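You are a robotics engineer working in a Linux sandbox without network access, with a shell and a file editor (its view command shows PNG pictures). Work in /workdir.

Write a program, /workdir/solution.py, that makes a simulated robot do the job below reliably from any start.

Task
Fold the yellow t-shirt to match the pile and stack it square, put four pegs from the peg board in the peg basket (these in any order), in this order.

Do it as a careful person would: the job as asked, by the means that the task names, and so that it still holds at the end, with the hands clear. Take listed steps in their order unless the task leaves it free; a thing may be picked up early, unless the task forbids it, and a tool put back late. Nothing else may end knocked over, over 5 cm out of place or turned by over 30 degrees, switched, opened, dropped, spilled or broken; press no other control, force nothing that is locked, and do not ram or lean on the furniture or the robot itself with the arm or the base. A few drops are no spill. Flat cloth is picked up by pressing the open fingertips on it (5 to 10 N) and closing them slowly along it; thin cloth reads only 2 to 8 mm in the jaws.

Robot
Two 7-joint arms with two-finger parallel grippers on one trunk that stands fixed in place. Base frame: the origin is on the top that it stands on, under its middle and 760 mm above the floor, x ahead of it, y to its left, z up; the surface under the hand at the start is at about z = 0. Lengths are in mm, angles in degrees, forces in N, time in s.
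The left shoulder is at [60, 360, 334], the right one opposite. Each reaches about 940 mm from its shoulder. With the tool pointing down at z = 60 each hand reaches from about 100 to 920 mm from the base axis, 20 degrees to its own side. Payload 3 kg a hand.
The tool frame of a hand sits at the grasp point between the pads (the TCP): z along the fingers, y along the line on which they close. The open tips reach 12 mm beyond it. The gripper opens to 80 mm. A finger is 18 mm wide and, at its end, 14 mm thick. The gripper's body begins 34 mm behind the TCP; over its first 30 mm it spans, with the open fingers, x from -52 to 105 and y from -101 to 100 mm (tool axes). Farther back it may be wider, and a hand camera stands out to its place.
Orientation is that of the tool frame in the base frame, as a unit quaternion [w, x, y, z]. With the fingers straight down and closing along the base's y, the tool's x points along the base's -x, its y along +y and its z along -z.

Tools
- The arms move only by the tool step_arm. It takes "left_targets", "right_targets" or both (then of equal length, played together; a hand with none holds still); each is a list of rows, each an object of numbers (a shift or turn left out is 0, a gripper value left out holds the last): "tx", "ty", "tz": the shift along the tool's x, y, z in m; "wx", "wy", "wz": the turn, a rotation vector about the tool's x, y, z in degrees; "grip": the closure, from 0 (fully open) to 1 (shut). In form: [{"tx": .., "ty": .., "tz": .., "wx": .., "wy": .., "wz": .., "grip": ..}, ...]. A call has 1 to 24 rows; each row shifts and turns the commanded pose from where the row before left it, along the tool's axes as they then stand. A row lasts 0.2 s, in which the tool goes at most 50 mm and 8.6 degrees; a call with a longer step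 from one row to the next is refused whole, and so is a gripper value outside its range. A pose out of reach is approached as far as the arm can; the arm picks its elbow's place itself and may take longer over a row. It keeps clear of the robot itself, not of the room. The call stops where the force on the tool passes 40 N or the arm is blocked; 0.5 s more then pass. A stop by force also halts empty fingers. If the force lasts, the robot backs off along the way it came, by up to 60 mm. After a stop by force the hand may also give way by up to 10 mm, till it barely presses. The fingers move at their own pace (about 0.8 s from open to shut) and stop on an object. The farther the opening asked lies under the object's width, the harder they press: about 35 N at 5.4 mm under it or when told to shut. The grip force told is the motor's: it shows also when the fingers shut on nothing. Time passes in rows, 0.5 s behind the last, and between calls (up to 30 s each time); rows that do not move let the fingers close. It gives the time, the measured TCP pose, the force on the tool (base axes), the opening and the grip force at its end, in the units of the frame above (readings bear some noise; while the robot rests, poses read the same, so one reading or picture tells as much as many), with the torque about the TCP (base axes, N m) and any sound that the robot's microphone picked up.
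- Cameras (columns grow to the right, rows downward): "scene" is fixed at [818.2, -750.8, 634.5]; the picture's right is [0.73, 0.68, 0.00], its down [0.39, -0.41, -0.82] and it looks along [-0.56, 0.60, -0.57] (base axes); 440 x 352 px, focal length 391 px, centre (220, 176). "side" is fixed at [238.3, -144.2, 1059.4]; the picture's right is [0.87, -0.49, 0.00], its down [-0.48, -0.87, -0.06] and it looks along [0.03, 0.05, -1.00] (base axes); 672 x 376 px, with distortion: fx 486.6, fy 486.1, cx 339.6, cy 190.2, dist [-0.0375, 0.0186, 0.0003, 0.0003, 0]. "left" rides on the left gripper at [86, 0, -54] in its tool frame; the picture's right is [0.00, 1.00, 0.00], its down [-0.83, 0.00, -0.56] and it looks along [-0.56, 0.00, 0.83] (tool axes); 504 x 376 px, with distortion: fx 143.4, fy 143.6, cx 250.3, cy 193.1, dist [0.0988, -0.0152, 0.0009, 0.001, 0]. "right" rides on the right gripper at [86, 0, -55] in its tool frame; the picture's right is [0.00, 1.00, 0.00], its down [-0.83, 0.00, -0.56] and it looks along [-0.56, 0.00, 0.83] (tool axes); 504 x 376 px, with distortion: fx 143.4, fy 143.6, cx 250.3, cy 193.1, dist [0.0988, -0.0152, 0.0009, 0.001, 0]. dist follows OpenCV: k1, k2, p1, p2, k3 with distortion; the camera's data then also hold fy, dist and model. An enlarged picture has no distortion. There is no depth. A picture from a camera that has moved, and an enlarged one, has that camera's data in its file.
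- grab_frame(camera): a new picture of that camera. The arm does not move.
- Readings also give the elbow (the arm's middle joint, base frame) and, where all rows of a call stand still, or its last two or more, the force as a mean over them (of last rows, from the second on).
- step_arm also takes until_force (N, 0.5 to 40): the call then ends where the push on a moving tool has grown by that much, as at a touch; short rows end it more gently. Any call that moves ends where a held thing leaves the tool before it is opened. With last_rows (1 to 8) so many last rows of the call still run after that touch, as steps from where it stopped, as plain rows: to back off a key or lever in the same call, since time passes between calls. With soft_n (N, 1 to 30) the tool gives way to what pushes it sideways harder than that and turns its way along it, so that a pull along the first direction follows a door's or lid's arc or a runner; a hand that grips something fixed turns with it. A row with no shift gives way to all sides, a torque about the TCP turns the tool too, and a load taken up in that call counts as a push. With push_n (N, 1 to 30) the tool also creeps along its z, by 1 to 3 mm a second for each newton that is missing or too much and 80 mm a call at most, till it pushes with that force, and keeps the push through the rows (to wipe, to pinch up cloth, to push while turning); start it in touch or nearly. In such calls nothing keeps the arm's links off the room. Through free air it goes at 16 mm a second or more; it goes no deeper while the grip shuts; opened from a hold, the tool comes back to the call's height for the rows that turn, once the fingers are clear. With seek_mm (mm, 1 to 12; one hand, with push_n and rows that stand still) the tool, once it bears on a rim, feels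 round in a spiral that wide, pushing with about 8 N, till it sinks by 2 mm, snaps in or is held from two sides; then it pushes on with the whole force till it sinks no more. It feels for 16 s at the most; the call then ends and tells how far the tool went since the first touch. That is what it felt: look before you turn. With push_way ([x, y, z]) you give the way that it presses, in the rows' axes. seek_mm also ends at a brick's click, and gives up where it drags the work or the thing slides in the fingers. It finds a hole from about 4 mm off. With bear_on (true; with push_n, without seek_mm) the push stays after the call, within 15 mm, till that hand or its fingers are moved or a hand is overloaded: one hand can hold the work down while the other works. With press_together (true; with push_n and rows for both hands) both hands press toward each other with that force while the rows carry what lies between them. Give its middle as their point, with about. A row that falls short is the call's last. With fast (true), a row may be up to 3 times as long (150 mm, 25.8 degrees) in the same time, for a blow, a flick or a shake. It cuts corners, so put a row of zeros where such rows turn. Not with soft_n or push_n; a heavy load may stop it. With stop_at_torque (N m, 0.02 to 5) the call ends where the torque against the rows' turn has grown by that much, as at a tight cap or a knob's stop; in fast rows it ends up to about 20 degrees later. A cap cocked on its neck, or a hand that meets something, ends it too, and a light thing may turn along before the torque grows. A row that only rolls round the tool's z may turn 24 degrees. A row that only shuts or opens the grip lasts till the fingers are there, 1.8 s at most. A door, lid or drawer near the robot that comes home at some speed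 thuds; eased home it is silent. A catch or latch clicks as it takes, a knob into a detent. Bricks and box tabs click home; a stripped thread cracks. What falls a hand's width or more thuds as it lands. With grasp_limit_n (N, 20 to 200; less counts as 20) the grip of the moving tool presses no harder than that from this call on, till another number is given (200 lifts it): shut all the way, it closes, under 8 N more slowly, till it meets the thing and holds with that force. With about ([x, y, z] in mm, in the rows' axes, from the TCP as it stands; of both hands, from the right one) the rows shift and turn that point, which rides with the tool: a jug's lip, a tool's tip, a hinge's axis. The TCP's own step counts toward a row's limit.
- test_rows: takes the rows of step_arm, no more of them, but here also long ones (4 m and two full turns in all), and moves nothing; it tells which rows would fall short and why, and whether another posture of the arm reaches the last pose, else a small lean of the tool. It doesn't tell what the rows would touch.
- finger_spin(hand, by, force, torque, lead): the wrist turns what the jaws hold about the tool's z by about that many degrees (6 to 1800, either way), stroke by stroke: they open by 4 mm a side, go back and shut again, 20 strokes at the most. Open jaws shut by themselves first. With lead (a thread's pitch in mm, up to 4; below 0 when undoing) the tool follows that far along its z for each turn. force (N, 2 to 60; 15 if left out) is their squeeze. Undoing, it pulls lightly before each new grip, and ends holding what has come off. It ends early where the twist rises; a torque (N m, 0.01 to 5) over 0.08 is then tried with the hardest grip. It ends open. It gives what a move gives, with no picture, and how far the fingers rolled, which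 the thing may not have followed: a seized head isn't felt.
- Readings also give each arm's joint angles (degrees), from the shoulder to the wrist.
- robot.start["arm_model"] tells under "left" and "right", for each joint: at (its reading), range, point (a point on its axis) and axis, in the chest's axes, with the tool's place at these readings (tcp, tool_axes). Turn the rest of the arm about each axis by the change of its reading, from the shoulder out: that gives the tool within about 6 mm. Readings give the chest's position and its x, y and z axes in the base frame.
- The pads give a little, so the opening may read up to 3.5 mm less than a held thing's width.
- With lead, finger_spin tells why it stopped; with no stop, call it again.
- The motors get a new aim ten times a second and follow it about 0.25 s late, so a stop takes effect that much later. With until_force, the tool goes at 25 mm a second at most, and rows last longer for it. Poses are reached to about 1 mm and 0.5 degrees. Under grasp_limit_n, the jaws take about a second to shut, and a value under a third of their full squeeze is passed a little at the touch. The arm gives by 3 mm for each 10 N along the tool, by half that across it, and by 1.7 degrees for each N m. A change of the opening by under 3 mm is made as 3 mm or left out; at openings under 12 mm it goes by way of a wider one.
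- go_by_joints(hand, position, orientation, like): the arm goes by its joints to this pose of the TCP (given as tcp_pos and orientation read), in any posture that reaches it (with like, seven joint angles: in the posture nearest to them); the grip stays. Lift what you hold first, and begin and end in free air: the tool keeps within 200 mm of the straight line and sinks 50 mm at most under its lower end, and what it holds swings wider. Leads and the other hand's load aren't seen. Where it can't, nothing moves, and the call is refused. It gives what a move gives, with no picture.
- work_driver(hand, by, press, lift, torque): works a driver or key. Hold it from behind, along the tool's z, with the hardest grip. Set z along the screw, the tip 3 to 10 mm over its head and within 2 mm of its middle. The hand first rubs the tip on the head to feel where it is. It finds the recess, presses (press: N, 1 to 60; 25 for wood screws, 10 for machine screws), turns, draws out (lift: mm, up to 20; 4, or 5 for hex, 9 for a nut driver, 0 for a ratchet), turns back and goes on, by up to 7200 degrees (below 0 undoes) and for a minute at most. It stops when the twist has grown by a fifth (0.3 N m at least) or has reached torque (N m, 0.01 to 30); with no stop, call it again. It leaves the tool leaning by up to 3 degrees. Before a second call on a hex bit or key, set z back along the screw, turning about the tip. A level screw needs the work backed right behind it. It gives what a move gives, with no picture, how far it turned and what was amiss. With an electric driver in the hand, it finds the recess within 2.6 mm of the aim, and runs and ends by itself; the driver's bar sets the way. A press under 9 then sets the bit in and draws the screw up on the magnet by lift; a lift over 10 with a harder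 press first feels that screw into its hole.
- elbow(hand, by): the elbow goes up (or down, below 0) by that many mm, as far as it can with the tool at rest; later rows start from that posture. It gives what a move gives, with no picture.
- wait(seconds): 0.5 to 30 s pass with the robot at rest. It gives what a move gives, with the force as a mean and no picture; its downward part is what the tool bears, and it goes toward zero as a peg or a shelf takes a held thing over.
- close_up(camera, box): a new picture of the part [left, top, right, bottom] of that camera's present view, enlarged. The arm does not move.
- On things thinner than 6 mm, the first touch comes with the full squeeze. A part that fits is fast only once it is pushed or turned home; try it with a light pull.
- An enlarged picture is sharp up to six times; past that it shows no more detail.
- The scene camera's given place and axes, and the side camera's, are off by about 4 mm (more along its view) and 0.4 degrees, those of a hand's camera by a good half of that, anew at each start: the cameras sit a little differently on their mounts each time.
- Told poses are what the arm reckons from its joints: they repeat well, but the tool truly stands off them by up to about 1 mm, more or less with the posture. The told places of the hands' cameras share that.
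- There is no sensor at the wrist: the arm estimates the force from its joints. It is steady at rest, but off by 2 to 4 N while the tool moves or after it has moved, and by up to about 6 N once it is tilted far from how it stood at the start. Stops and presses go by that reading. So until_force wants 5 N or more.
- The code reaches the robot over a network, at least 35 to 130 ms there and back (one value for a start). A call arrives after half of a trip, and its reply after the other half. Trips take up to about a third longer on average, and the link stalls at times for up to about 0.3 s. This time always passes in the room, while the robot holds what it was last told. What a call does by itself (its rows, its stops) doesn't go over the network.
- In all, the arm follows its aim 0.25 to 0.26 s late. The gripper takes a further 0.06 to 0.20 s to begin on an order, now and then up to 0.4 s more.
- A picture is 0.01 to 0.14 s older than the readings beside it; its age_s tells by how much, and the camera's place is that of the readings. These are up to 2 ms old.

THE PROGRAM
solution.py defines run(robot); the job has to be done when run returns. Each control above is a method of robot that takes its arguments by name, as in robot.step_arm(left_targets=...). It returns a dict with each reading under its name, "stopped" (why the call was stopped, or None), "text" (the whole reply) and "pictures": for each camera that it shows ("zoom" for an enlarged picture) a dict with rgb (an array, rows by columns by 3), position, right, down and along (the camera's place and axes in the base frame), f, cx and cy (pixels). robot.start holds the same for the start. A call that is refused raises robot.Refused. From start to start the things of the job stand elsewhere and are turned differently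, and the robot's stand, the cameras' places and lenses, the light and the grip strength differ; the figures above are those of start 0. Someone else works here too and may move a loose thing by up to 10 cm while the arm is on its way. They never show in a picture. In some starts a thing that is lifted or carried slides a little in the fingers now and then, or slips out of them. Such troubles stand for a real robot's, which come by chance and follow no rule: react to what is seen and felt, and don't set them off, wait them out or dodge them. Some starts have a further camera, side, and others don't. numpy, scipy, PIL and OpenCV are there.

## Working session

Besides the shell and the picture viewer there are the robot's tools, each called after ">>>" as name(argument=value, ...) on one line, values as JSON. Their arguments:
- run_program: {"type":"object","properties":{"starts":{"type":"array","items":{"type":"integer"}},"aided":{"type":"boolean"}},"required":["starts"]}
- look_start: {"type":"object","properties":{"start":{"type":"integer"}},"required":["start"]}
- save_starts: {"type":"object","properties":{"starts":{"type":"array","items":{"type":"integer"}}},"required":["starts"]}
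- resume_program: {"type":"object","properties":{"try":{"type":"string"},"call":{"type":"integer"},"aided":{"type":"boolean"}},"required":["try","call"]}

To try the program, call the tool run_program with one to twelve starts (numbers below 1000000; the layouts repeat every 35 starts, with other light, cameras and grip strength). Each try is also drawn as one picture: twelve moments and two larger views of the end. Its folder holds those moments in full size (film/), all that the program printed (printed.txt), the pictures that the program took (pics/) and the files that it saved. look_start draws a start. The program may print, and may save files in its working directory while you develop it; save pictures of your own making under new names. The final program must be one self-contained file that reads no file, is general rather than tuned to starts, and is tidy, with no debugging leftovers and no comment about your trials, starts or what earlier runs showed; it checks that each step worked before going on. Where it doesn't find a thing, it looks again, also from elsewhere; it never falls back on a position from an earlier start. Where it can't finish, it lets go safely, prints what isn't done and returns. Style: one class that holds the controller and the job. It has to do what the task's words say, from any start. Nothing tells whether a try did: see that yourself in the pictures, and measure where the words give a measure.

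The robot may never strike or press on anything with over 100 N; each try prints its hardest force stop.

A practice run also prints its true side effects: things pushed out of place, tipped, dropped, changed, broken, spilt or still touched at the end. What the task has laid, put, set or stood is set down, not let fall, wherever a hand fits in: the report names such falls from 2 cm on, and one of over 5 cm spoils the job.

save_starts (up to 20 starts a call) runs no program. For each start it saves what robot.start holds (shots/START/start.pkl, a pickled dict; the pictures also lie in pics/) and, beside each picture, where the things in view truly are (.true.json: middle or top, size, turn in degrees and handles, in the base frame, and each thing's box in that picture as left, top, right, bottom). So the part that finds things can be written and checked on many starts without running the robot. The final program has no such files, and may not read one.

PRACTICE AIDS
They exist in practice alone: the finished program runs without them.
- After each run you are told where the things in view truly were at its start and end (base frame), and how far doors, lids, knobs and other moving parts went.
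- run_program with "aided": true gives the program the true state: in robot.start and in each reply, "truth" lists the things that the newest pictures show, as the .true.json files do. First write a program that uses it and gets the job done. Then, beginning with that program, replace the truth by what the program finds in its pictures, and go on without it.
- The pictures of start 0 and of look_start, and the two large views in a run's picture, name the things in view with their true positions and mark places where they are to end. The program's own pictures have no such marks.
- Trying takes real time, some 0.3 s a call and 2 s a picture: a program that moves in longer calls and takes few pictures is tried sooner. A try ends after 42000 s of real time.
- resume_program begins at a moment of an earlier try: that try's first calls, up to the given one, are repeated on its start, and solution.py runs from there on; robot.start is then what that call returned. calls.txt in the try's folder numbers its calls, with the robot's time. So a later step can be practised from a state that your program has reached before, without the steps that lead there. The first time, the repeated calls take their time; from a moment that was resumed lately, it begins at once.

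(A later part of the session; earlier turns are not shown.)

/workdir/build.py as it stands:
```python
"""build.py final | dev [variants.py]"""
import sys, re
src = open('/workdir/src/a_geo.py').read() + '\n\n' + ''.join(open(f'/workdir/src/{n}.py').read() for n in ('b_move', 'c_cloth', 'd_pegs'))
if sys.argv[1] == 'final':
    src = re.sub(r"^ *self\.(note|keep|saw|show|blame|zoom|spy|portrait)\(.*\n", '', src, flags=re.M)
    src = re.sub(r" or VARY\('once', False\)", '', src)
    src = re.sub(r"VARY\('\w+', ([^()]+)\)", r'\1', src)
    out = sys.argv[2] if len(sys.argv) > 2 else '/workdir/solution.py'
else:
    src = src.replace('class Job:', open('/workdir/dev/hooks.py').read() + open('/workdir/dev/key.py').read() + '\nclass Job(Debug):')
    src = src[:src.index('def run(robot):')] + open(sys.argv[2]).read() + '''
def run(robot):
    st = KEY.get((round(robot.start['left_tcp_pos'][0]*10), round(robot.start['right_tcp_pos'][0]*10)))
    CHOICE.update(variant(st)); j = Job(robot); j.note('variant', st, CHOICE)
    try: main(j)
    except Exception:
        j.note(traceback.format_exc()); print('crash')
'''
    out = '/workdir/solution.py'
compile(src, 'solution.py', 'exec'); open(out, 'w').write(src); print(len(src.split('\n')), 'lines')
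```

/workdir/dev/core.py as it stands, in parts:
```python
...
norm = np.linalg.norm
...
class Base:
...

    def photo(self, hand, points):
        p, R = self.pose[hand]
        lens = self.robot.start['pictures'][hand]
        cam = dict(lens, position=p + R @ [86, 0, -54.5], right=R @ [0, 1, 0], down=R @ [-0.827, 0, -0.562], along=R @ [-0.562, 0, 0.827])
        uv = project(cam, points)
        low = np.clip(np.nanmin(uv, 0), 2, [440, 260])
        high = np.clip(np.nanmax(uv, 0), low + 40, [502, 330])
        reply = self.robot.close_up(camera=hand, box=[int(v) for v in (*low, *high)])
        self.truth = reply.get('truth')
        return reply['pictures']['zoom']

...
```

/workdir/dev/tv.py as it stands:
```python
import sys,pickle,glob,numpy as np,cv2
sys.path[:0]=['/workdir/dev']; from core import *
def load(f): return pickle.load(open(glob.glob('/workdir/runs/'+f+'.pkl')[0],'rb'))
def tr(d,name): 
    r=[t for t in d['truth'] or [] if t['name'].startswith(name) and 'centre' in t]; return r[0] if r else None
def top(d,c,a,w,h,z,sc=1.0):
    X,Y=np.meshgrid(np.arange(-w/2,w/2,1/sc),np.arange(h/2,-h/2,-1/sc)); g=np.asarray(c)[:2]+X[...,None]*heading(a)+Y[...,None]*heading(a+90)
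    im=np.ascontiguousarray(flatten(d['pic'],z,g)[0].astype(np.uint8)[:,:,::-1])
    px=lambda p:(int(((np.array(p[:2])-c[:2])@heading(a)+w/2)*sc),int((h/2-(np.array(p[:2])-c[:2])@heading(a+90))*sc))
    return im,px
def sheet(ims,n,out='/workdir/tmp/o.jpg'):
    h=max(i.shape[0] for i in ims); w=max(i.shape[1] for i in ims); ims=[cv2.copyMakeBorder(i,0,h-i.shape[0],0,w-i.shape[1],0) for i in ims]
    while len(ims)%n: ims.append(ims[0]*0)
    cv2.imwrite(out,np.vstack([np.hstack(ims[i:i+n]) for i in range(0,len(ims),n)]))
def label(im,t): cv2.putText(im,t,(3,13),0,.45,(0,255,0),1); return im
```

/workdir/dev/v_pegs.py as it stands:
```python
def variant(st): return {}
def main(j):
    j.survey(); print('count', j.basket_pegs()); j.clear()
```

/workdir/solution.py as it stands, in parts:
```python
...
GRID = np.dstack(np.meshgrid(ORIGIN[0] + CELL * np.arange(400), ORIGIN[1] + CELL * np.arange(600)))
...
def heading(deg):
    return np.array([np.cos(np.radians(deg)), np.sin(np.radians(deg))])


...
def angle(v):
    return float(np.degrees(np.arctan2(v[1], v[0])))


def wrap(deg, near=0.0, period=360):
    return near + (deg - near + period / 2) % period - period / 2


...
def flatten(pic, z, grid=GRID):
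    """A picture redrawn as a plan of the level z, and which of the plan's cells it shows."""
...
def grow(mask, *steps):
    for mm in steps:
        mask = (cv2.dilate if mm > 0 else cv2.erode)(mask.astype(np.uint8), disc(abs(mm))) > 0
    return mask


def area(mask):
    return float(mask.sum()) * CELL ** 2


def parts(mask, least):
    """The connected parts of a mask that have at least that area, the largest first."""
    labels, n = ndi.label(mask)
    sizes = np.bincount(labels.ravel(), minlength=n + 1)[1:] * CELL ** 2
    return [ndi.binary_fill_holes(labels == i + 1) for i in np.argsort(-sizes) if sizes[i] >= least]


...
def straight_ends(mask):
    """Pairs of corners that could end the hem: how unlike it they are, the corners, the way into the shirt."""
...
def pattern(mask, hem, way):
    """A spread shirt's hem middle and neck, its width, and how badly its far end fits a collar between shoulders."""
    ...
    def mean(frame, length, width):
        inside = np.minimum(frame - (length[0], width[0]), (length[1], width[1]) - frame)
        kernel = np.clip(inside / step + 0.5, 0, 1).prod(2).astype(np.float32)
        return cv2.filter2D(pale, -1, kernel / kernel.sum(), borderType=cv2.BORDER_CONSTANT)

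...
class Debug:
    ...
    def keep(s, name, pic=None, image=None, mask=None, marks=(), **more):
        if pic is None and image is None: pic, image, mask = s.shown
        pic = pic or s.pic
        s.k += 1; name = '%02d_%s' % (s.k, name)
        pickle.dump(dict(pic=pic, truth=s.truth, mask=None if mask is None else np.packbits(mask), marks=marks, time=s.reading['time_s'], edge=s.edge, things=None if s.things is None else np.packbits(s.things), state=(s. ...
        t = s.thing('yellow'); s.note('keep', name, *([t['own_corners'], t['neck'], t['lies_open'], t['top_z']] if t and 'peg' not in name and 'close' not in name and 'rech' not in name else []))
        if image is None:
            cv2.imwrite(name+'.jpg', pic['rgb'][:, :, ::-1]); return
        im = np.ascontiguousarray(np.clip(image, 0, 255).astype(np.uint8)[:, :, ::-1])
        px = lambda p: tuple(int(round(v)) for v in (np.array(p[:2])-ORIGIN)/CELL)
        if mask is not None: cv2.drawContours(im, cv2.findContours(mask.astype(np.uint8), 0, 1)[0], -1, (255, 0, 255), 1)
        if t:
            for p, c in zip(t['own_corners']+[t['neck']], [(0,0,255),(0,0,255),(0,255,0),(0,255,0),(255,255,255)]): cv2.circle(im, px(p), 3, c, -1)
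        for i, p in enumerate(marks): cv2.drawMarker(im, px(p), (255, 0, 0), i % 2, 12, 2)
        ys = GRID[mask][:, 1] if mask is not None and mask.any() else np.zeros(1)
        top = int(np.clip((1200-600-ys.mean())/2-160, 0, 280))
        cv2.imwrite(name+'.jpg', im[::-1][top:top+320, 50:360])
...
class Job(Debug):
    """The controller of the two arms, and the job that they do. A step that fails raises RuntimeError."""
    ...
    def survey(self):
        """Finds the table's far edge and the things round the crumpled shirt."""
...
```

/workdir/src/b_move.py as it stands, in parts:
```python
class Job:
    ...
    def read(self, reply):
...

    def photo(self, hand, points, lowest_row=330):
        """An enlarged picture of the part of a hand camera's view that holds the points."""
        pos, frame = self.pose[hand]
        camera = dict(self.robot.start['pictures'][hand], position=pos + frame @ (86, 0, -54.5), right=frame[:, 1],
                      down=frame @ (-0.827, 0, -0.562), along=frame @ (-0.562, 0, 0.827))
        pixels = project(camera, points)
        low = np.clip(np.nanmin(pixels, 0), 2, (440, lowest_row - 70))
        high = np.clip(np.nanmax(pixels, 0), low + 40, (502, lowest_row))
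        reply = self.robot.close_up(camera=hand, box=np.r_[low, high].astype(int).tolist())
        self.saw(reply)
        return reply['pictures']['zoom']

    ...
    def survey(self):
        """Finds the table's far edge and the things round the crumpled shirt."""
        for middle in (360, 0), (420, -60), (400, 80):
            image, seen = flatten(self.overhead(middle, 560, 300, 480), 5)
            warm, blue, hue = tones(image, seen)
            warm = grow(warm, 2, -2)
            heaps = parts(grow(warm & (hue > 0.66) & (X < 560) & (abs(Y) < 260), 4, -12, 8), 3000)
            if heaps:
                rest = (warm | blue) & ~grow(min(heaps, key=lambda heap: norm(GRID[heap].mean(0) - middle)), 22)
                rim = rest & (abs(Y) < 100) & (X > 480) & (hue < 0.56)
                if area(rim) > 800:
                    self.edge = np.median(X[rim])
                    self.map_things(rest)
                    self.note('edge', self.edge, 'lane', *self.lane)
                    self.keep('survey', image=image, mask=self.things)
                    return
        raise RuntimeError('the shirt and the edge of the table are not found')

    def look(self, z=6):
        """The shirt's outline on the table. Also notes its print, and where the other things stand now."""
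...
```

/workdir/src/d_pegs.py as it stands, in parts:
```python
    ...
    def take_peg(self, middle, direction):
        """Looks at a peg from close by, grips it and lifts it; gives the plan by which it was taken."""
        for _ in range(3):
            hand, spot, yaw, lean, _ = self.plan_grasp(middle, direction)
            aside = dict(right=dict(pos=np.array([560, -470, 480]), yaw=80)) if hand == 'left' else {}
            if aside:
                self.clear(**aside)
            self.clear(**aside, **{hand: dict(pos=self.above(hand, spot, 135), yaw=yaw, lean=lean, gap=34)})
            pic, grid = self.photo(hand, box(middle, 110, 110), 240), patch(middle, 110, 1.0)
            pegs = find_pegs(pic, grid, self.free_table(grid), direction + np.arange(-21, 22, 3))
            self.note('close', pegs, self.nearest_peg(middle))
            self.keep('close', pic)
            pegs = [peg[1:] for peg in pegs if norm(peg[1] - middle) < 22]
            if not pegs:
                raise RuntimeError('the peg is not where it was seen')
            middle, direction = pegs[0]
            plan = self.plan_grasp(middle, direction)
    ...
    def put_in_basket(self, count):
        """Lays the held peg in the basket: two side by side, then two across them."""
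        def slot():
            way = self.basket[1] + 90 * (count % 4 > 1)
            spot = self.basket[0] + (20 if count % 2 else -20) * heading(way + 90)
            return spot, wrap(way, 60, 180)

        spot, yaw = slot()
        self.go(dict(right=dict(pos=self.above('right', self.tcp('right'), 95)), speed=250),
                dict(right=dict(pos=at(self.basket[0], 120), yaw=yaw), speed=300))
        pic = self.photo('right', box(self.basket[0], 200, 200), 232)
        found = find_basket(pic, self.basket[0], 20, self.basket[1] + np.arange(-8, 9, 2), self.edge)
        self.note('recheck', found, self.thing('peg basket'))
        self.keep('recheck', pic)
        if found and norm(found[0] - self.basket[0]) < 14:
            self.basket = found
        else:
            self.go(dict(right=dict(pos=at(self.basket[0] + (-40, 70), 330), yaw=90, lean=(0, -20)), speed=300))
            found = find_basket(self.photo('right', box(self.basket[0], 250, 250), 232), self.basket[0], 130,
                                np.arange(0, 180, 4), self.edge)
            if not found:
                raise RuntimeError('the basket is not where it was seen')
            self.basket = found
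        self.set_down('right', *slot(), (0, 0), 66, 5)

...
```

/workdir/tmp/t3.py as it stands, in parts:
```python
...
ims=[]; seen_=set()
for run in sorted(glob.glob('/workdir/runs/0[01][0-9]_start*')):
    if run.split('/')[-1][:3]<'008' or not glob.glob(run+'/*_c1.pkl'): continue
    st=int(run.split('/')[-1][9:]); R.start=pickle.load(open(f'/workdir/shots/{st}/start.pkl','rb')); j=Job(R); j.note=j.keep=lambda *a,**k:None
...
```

View /workdir/tmp/o.jpg

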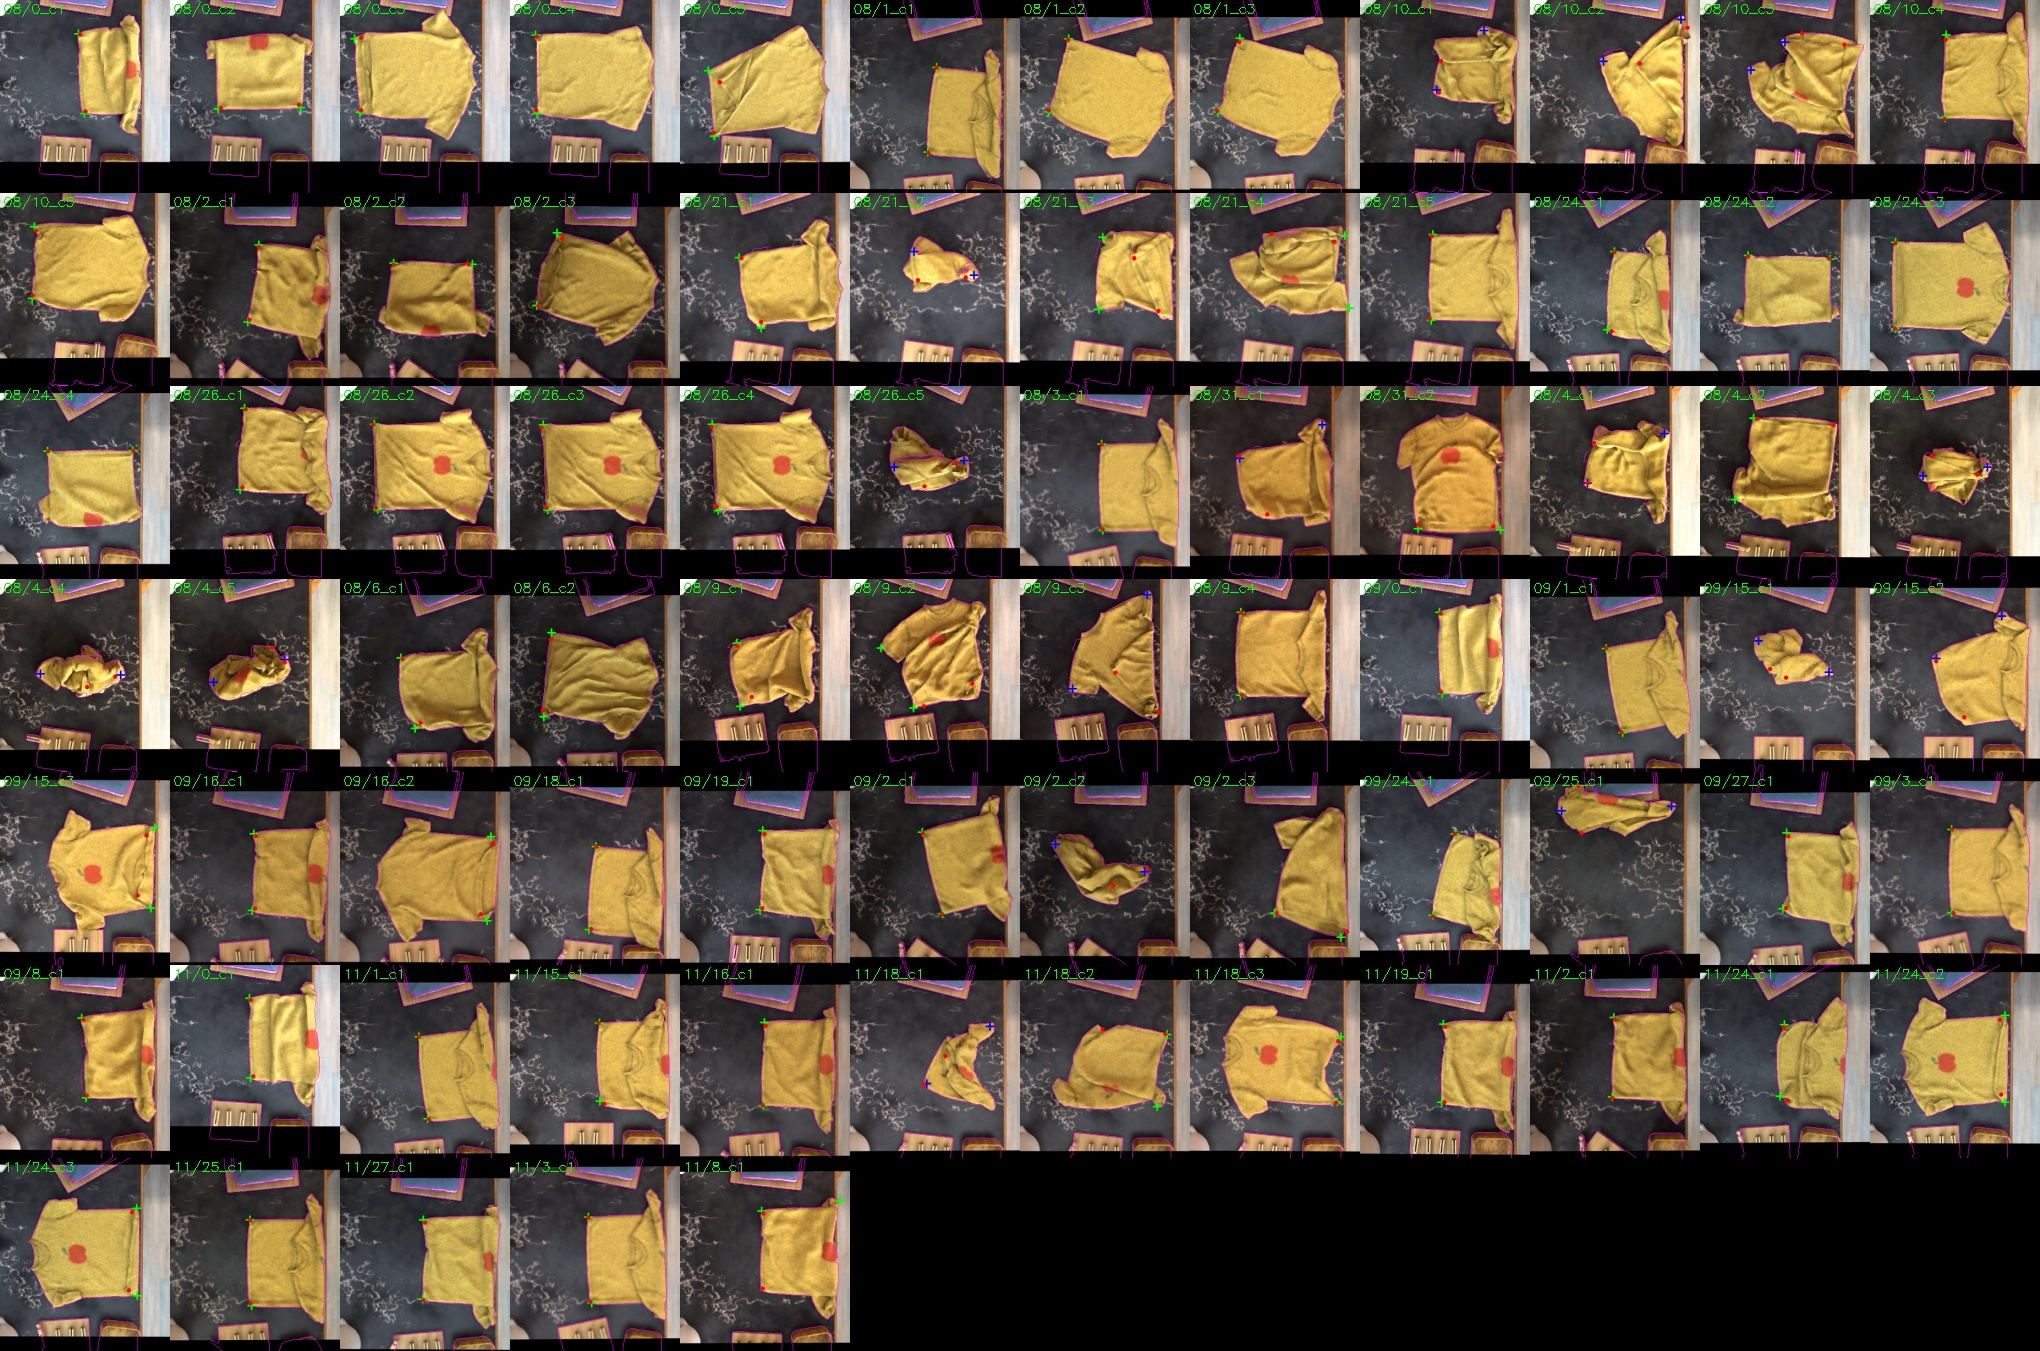

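```bash
cd /workdir; cat > tmp/t4.py <<'EOF'
import sys,os,glob,pickle,time; sys.path[:0]=['/workdir','/workdir/dev']; os.chdir('/workdir/tmp/dry')
import tv
import solution as S; from solution import *
class R: Refused=Exception
ims=[]
for run in ('008_start31','008_start6','008_start2','009_start8','008_start10','008_start0'):
    st=int(run[9:]); R.start=pickle.load(open(f'/workdir/shots/{st}/start.pkl','rb')); j=Job(R); j.note=j.keep=lambda *a,**k:None
    d=pickle.load(open('/workdir/runs/'+run+'/01_survey.pkl','rb')); j.overhead=lambda *a:d['pic']; j.survey()
    im=np.ascontiguousarray(flatten(d['pic'],5)[0][...,::-1].astype(np.uint8)); cv2.drawContours(im,cv2.findContours((j.things).astype(np.uint8),0,1)[0],-1,(255,0,255),1)
    ims.append(tv.label(im[::-1][40:560,50:380].copy(),run+' %d %d %d'%(j.edge,*j.lane)))
tv.sheet(ims,6)
EOF
python3 tmp/t4.py
```

```text
(no output)
```

View /workdir/tmp/o.jpg

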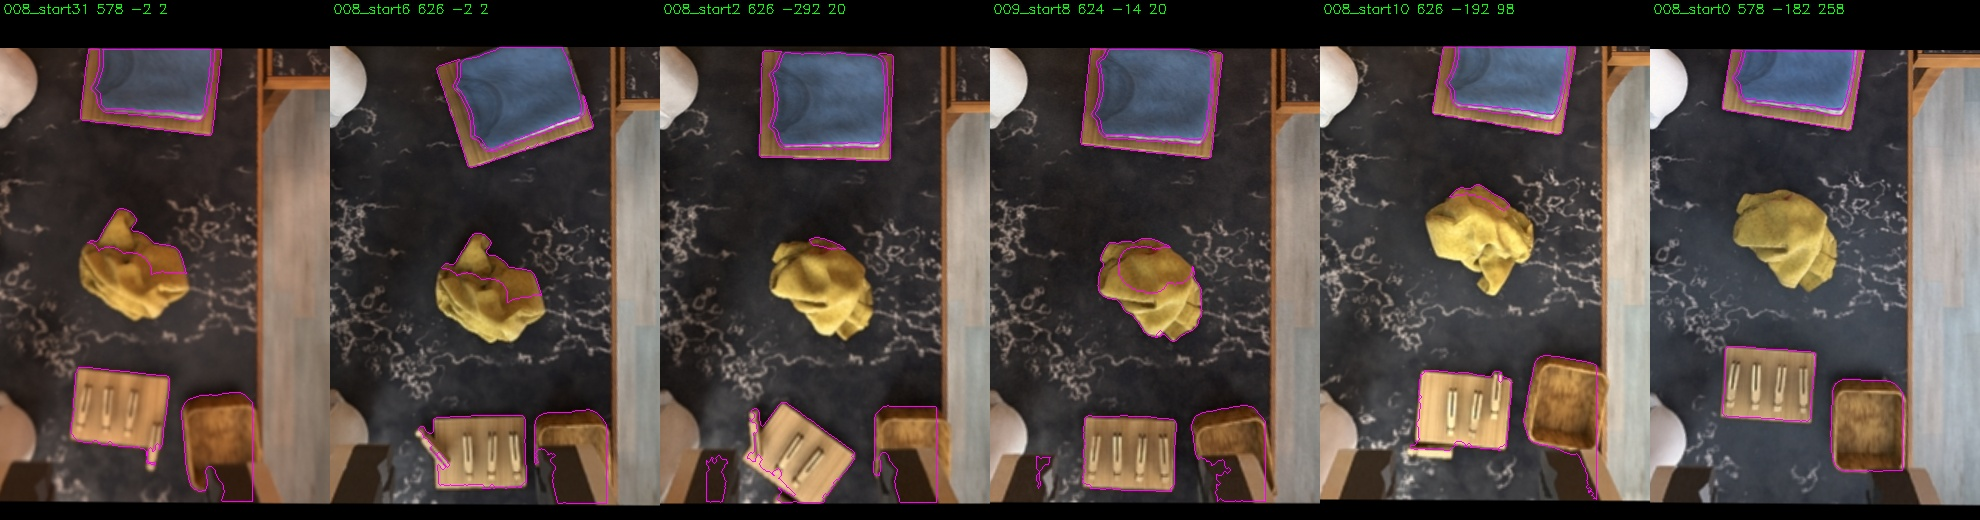

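```bash
cd /workdir; python3 - <<'EOF'
import re
s=open('src/b_move.py').read()
s=s.replace("heaps = parts(grow(warm & (hue > 0.66) & (X < 560) & (abs(Y) < 260), 4, -12, 8), 3000)","heaps = [part for part in parts(grow(warm, -8, 8), 8000) if np.median(hue[part]) > 0.55]")
s=s.replace('''def photo(self, hand, points, lowest_row=330):
        """An enlarged picture of the part of a hand camera's view that holds the points."""''','''def photo(self, hand, points):
        """An enlarged picture of the part of a hand camera's view that holds the points, without the fingers."""''')
s=s.replace("(440, lowest_row - 70)","(440, 160)").replace("(502, lowest_row)","(502, 230)")
open('src/b_move.py','w').write(s)
s=open('src/d_pegs.py').read()
s=s.replace("110, 110), 240)","110, 110))").replace("200, 200), 232)","200, 200))").replace("250, 250), 232)","250, 250))")
open('src/d_pegs.py','w').write(s)
EOF
python3 build.py dev dev/v_pegs.py; cat > tmp/t5.py <<'EOF'
import sys,os,glob,pickle,time; sys.path[:0]=['/workdir','/workdir/dev']; os.chdir('/workdir/tmp/dry')
import tv
import solution as S; from solution import *
class R: Refused=Exception
ims=[]; seen_=set(); rows=[]; lanes=set()
for run in sorted(glob.glob('/workdir/runs/0[01][0-9]_start*')):
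    if run.split('/')[-1][:3]<'008' or not glob.glob(run+'/*_c1.pkl'): continue
    st=int(run.split('/')[-1][9:]); R.start=pickle.load(open(f'/workdir/shots/{st}/start.pkl','rb')); j=Job(R); j.note=j.keep=lambda *a,**k:None
    d=pickle.load(open(run+'/01_survey.pkl','rb')); j.overhead=lambda *a:d['pic']; j.survey(); lanes.add((st,int(j.edge),int(j.lane[0]),int(j.lane[1])))
    for f in sorted(glob.glob(run+'/*_c[1-9].pkl')):
        d=pickle.load(open(f,'rb')); t=tv.tr(d,'yellow'); key=(run,str(t['own_corners']))
        if key in seen_ or 'ends' not in d: continue
        seen_.add(key); m=j.look(); oc=np.array(t['own_corners'])[:,:2]; name=run[-11:].strip('s/').replace('_start','/')+f[-7:-4]; E=d['ends']
        for unlike,p,q,way in straight_ends(m):
            if unlike>.45: continue
            mid=(p+q)/2; depth=np.percentile((GRID[m]-mid)@heading(way),99.5); err=min(max(norm(p-oc[i]),norm(q-oc[1-i])) for i in (0,1))
            rel='none'
            if E: rel='adj' if abs(wrap(angle(p-q)-angle(E[0]-E[1]),0,180))>25 else 'on' if abs((mid-np.mean(E,0))@heading(way))<60 else 'opp'
            sh=pattern(m,mid,way) if depth>330 else None
            if rel=='opp' and depth<330 and err<70: continue
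            if d['last']=='turn' and rel!='on': continue
            rows.append((str(d['last']),rel,err<70,'%s u%.2f d%d A%d len%d'%(name,unlike,depth,area(m)/1000,norm(p-q)),sh and 'W%d L%d fit%.1f sk%d'%(sh['width'],norm(sh['neck']-sh['hem']),sh['misfit'],sh['skew'])))
print(sorted(lanes))
for r in sorted(rows,key=lambda r:r[:4]):
    if not (r[1]=='adj' and r[4] is None): print(*r)
EOF
python3 tmp/t5.py
```

```text
1190 lines
[(0, 578, -182, 258), (0, 580, -182, 260), (1, 624, -300, 184), (1, 624, -300, 186), (2, 626, -292, 198), (3, 624, -260, 206), (3, 624, -260, 208), (4, 570, -240, 252), (6, 626, -300, 186), (8, 624, -292, 202), (9, 572, -168, 244), (10, 626, -192, 250), (15, 630, -252, 196), (15, 630, -252, 198), (16, 628, -288, 148), (18, 622, -300, 196), (18, 622, -298, 196), (19, 624, -280, 146), (19, 624, -278, 148), (21, 630, -228, 258), (24, 574, -264, 216), (24, 574, -262, 216), (25, 624, -278, 200), (26, 624, -190, 250), (27, 626, -300, 166), (27, 628, -300, 164), (31, 578, -230, 248)]
None none False 008/26_c5 u0.32 d108 A27 len279 None
None none False 008/4_c4 u0.36 d134 A32 len224 None
None none False 008/4_c5 u0.34 d128 A38 len240 None
None none False 008/4_c5 u0.34 d140 A38 len246 None
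None none False 009/15_c1 u0.36 d172 A35 len219 None
None none True 008/21_c2 u0.26 d180 A32 len222 None
None none True 008/26_c3 u0.09 d413 A137 len310 W312 L420 fit1.2 sk2
None none True 008/26_c4 u0.08 d413 A137 len314 W312 L422 fit1.4 sk2
None none True 008/4_c3 u0.38 d149 A35 len250 None
hem adj False 009/15_c3 u0.30 d414 A122 len273 W340 L317 fit6.2 sk-50
hem adj False 009/15_c3 u0.32 d414 A122 len314 W371 L380 fit11.1 sk-32
hem adj False 011/24_c2 u0.28 d406 A125 len286 W365 L321 fit6.3 sk-50
hem adj False 011/24_c2 u0.37 d398 A125 len304 W368 L333 fit8.2 sk50
hem adj False 011/24_c3 u0.43 d379 A127 len304 W375 L323 fit6.6 sk-50
hem on True 008/0_c3 u0.14 d421 A142 len268 W310 L427 fit2.6 sk32
hem on True 008/0_c4 u0.02 d419 A133 len286 W310 L424 fit3.1 sk8
hem on True 008/0_c5 u0.12 d417 A128 len239 W273 L427 fit4.9 sk-18
hem on True 008/10_c5 u0.08 d415 A132 len260 W312 L415 fit2.9 sk10
hem on True 008/1_c2 u0.13 d411 A137 len275 W314 L417 fit2.7 sk30
hem on True 008/1_c3 u0.09 d405 A136 len279 W314 L415 fit3.0 sk28
hem on True 008/24_c3 u0.09 d408 A141 len314 W314 L423 fit2.8 sk-12
hem on True 008/26_c2 u0.08 d411 A136 len310 W310 L419 fit1.2 sk4
hem on True 008/2_c3 u0.10 d399 A128 len274 W302 L414 fit2.9 sk30
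hem on True 008/2_c3 u0.37 d406 A128 len220 W302 L414 fit2.9 sk34
hem on True 008/6_c2 u0.02 d391 A119 len307 W294 L400 fit3.5 sk12
hem on True 009/15_c3 u0.08 d371 A122 len292 W312 L373 fit3.2 sk2
hem on True 009/16_c2 u0.15 d415 A139 len288 W312 L428 fit3.3 sk12
hem on True 009/16_c2 u0.40 d400 A139 len306 W312 L430 fit3.2 sk12
hem on True 011/18_c3 u0.37 d416 A127 len236 W302 L388 fit2.2 sk8
hem on True 011/24_c2 u0.09 d366 A125 len316 W316 L378 fit3.3 sk0
hem on True 011/24_c3 u0.11 d376 A127 len318 W320 L387 fit3.3 sk-6
spread adj False 008/10_c4 u0.23 d439 A105 len283 W306 L313 fit5.4 sk-14
spread adj False 008/10_c4 u0.34 d420 A105 len223 W306 L313 fit5.2 sk-30
spread adj False 008/10_c4 u0.37 d418 A105 len255 W314 L316 fit4.6 sk38
spread adj False 008/1_c1 u0.25 d411 A91 len274 W266 L321 fit5.2 sk30
spread adj False 008/1_c1 u0.39 d403 A91 len232 W258 L321 fit4.7 sk-32
spread adj False 008/21_c5 u0.39 d429 A111 len234 W316 L316 fit4.9 sk-26
spread adj False 008/24_c1 u0.35 d393 A78 len229 W226 L317 fit7.9 sk22
spread adj False 008/26_c1 u0.15 d360 A103 len280 W310 L313 fit4.1 sk-50
spread adj False 008/2_c1 u0.27 d394 A93 len261 W276 L326 fit3.9 sk24
spread adj False 008/2_c1 u0.28 d430 A93 len219 W264 L318 fit5.3 sk-50
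spread adj False 008/2_c1 u0.31 d371 A93 len290 W276 L320 fit4.3 sk50
spread adj False 008/2_c1 u0.32 d371 A93 len256 W266 L318 fit5.2 sk-50
spread adj False 008/3_c1 u0.17 d425 A99 len274 W288 L320 fit5.4 sk6
spread adj False 008/3_c1 u0.31 d402 A99 len265 W288 L322 fit4.5 sk-46
spread adj False 008/3_c1 u0.44 d431 A99 len233 W283 L327 fit4.7 sk-2
spread adj False 008/4_c1 u0.19 d341 A75 len222 W286 L248 fit4.0 sk-48
spread adj False 008/9_c2 u0.20 d391 A106 len247 W329 L295 fit6.0 sk-50
spread adj False 008/9_c3 u0.44 d414 A98 len330 W302 L351 fit11.4 sk-34
spread adj False 009/0_c1 u0.26 d388 A79 len229 W229 L321 fit7.3 sk-50
spread adj False 009/16_c1 u0.14 d417 A91 len261 W268 L320 fit5.1 sk-38
spread adj False 009/16_c1 u0.26 d412 A91 len229 W268 L319 fit4.9 sk-38
spread adj False 009/16_c1 u0.36 d395 A91 len270 W262 L321 fit4.7 sk16
spread adj False 009/18_c1 u0.17 d399 A91 len261 W270 L323 fit5.2 sk34
spread adj False 009/18_c1 u0.36 d373 A91 len242 W264 L322 fit4.5 sk-30
spread adj False 009/19_c1 u0.13 d413 A90 len257 W270 L313 fit5.1 sk-26
spread adj False 009/19_c1 u0.19 d375 A90 len283 W264 L315 fit5.6 sk0
spread adj False 009/19_c1 u0.25 d392 A90 len267 W264 L319 fit5.4 sk34
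spread adj False 009/19_c1 u0.39 d389 A90 len219 W264 L315 fit5.4 sk-8
spread adj False 009/1_c1 u0.21 d424 A94 len244 W270 L320 fit5.0 sk30
spread adj False 009/1_c1 u0.31 d383 A94 len278 W274 L326 fit4.8 sk-46
spread adj False 009/1_c1 u0.42 d405 A94 len273 W274 L328 fit6.1 sk-2
spread adj False 009/24_c1 u0.13 d337 A74 len243 W240 L324 fit5.4 sk6
spread adj False 009/27_c1 u0.19 d427 A90 len239 W265 L319 fit5.4 sk-48
spread adj False 009/27_c1 u0.32 d373 A90 len279 W258 L319 fit5.0 sk50
spread adj False 009/27_c1 u0.34 d381 A90 len258 W254 L327 fit4.7 sk36
spread adj False 009/2_c1 u0.28 d437 A95 len224 W263 L320 fit4.7 sk22
spread adj False 009/2_c1 u0.29 d396 A95 len308 W280 L324 fit5.9 sk-50
spread adj False 009/2_c1 u0.43 d368 A95 len259 W272 L324 fit4.8 sk46
spread adj False 009/2_c3 u0.27 d426 A99 len257 W226 L421 fit8.1 sk26
spread adj False 009/3_c1 u0.20 d418 A99 len278 W288 L320 fit5.0 sk24
spread adj False 009/3_c1 u0.30 d403 A99 len265 W290 L323 fit4.1 sk-42
spread adj False 009/3_c1 u0.41 d428 A99 len234 W292 L325 fit4.3 sk-18
spread adj False 009/8_c1 u0.11 d412 A86 len262 W252 L316 fit5.2 sk-40
spread adj False 009/8_c1 u0.31 d398 A86 len246 W248 L316 fit4.5 sk6
spread adj False 009/8_c1 u0.34 d377 A86 len260 W248 L315 fit4.9 sk46
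spread adj False 011/0_c1 u0.36 d395 A85 len235 W252 L319 fit5.3 sk4
spread adj False 011/15_c1 u0.25 d400 A88 len244 W260 L325 fit5.4 sk38
spread adj False 011/15_c1 u0.31 d398 A88 len231 W260 L321 fit4.0 sk-2
spread adj False 011/16_c1 u0.17 d426 A89 len256 W258 L316 fit5.3 sk-40
spread adj False 011/16_c1 u0.24 d421 A89 len217 W258 L317 fit5.3 sk-32
spread adj False 011/16_c1 u0.37 d383 A89 len259 W264 L318 fit4.6 sk30
spread adj False 011/16_c1 u0.37 d408 A89 len255 W264 L322 fit4.8 sk-4
spread adj False 011/18_c2 u0.37 d350 A96 len242 W300 L324 fit8.0 sk6
spread adj False 011/19_c1 u0.11 d417 A89 len256 W260 L319 fit5.1 sk-50
spread adj False 011/19_c1 u0.42 d389 A89 len268 W260 L320 fit3.9 sk8
spread adj False 011/1_c1 u0.19 d417 A93 len262 W270 L321 fit5.2 sk36
spread adj False 011/1_c1 u0.31 d388 A93 len267 W270 L321 fit4.9 sk-40
spread adj False 011/1_c1 u0.37 d431 A93 len217 W270 L319 fit5.2 sk30
spread adj False 011/1_c1 u0.41 d413 A93 len256 W270 L329 fit6.4 sk6
spread adj False 011/24_c1 u0.20 d396 A83 len229 W242 L320 fit7.4 sk0
spread adj False 011/24_c1 u0.42 d369 A83 len236 W248 L314 fit5.8 sk8
spread adj False 011/25_c1 u0.25 d428 A96 len266 W278 L323 fit4.9 sk38
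spread adj False 011/25_c1 u0.33 d398 A96 len266 W278 L321 fit4.5 sk-36
spread adj False 011/25_c1 u0.40 d430 A96 len239 W274 L329 fit5.5 sk16
spread adj False 011/27_c1 u0.13 d413 A92 len275 W266 L319 fit5.3 sk-40
spread adj False 011/27_c1 u0.22 d422 A92 len246 W266 L319 fit5.2 sk-48
spread adj False 011/27_c1 u0.25 d393 A92 len277 W260 L316 fit5.0 sk50
spread adj False 011/27_c1 u0.32 d406 A92 len250 W260 L322 fit4.9 sk0
spread adj False 011/2_c1 u0.20 d414 A90 len226 W254 L317 fit5.6 sk-38
spread adj False 011/2_c1 u0.22 d390 A90 len255 W256 L317 fit5.6 sk-38
spread adj False 011/2_c1 u0.27 d388 A90 len254 W266 L325 fit4.5 sk-4
spread adj False 011/2_c1 u0.34 d360 A90 len278 W266 L319 fit4.5 sk28
spread adj False 011/3_c1 u0.24 d431 A98 len274 W284 L324 fit5.0 sk34
spread adj False 011/3_c1 u0.31 d405 A98 len270 W284 L326 fit4.7 sk-50
spread adj False 011/3_c1 u0.41 d434 A98 len244 W280 L333 fit5.5 sk2
spread adj False 011/8_c1 u0.08 d404 A94 len288 W266 L318 fit4.6 sk-38
spread adj False 011/8_c1 u0.22 d414 A94 len248 W266 L319 fit4.7 sk-36
spread adj False 011/8_c1 u0.28 d374 A94 len285 W280 L319 fit4.3 sk36
spread adj False 011/8_c1 u0.28 d401 A94 len266 W282 L323 fit4.5 sk10
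spread adj True 008/31_c2 u0.10 d407 A135 len302 W304 L427 fit4.1 sk-12
spread adj True 008/4_c2 u0.06 d371 A121 len308 W310 L382 fit4.0 sk-26
spread adj True 008/9_c2 u0.19 d359 A106 len232 W284 L355 fit3.5 sk-36
spread adj True 009/15_c2 u0.37 d349 A106 len278 W310 L318 fit6.3 sk-50
spread adj True 009/2_c3 u0.13 d423 A99 len257 W248 L405 fit6.2 sk30
spread adj True 009/2_c3 u0.36 d407 A99 len275 W245 L403 fit6.3 sk36
spread on False 008/21_c3 u0.14 d271 A77 len316 None
spread on False 008/21_c3 u0.40 d248 A77 len322 None
spread on False 008/21_c4 u0.19 d411 A100 len264 W308 L383 fit10.3 sk-50
spread on False 008/21_c4 u0.20 d384 A100 len303 W308 L380 fit10.3 sk-50
spread on False 008/4_c1 u0.33 d295 A75 len290 None
spread on False 011/18_c1 u0.37 d242 A46 len320 None
spread on False 011/18_c2 u0.17 d375 A96 len264 W288 L317 fit9.2 sk-24
spread on False 011/18_c2 u0.38 d402 A96 len222 W282 L318 fit6.7 sk-2
spread opp False 008/21_c3 u0.22 d264 A77 len262 None
spread opp False 008/21_c3 u0.31 d261 A77 len287 None
spread opp False 008/4_c2 u0.37 d354 A121 len303 W376 L319 fit5.0 sk34
spread opp True 008/21_c1 u0.29 d337 A105 len268 W272 L356 fit3.3 sk-2
turn on True 008/0_c2 u0.05 d267 A89 len300 None
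turn on True 008/24_c2 u0.06 d253 A81 len298 None
turn on True 008/24_c4 u0.03 d273 A89 len310 None
turn on True 008/2_c2 u0.11 d259 A88 len286 None
```

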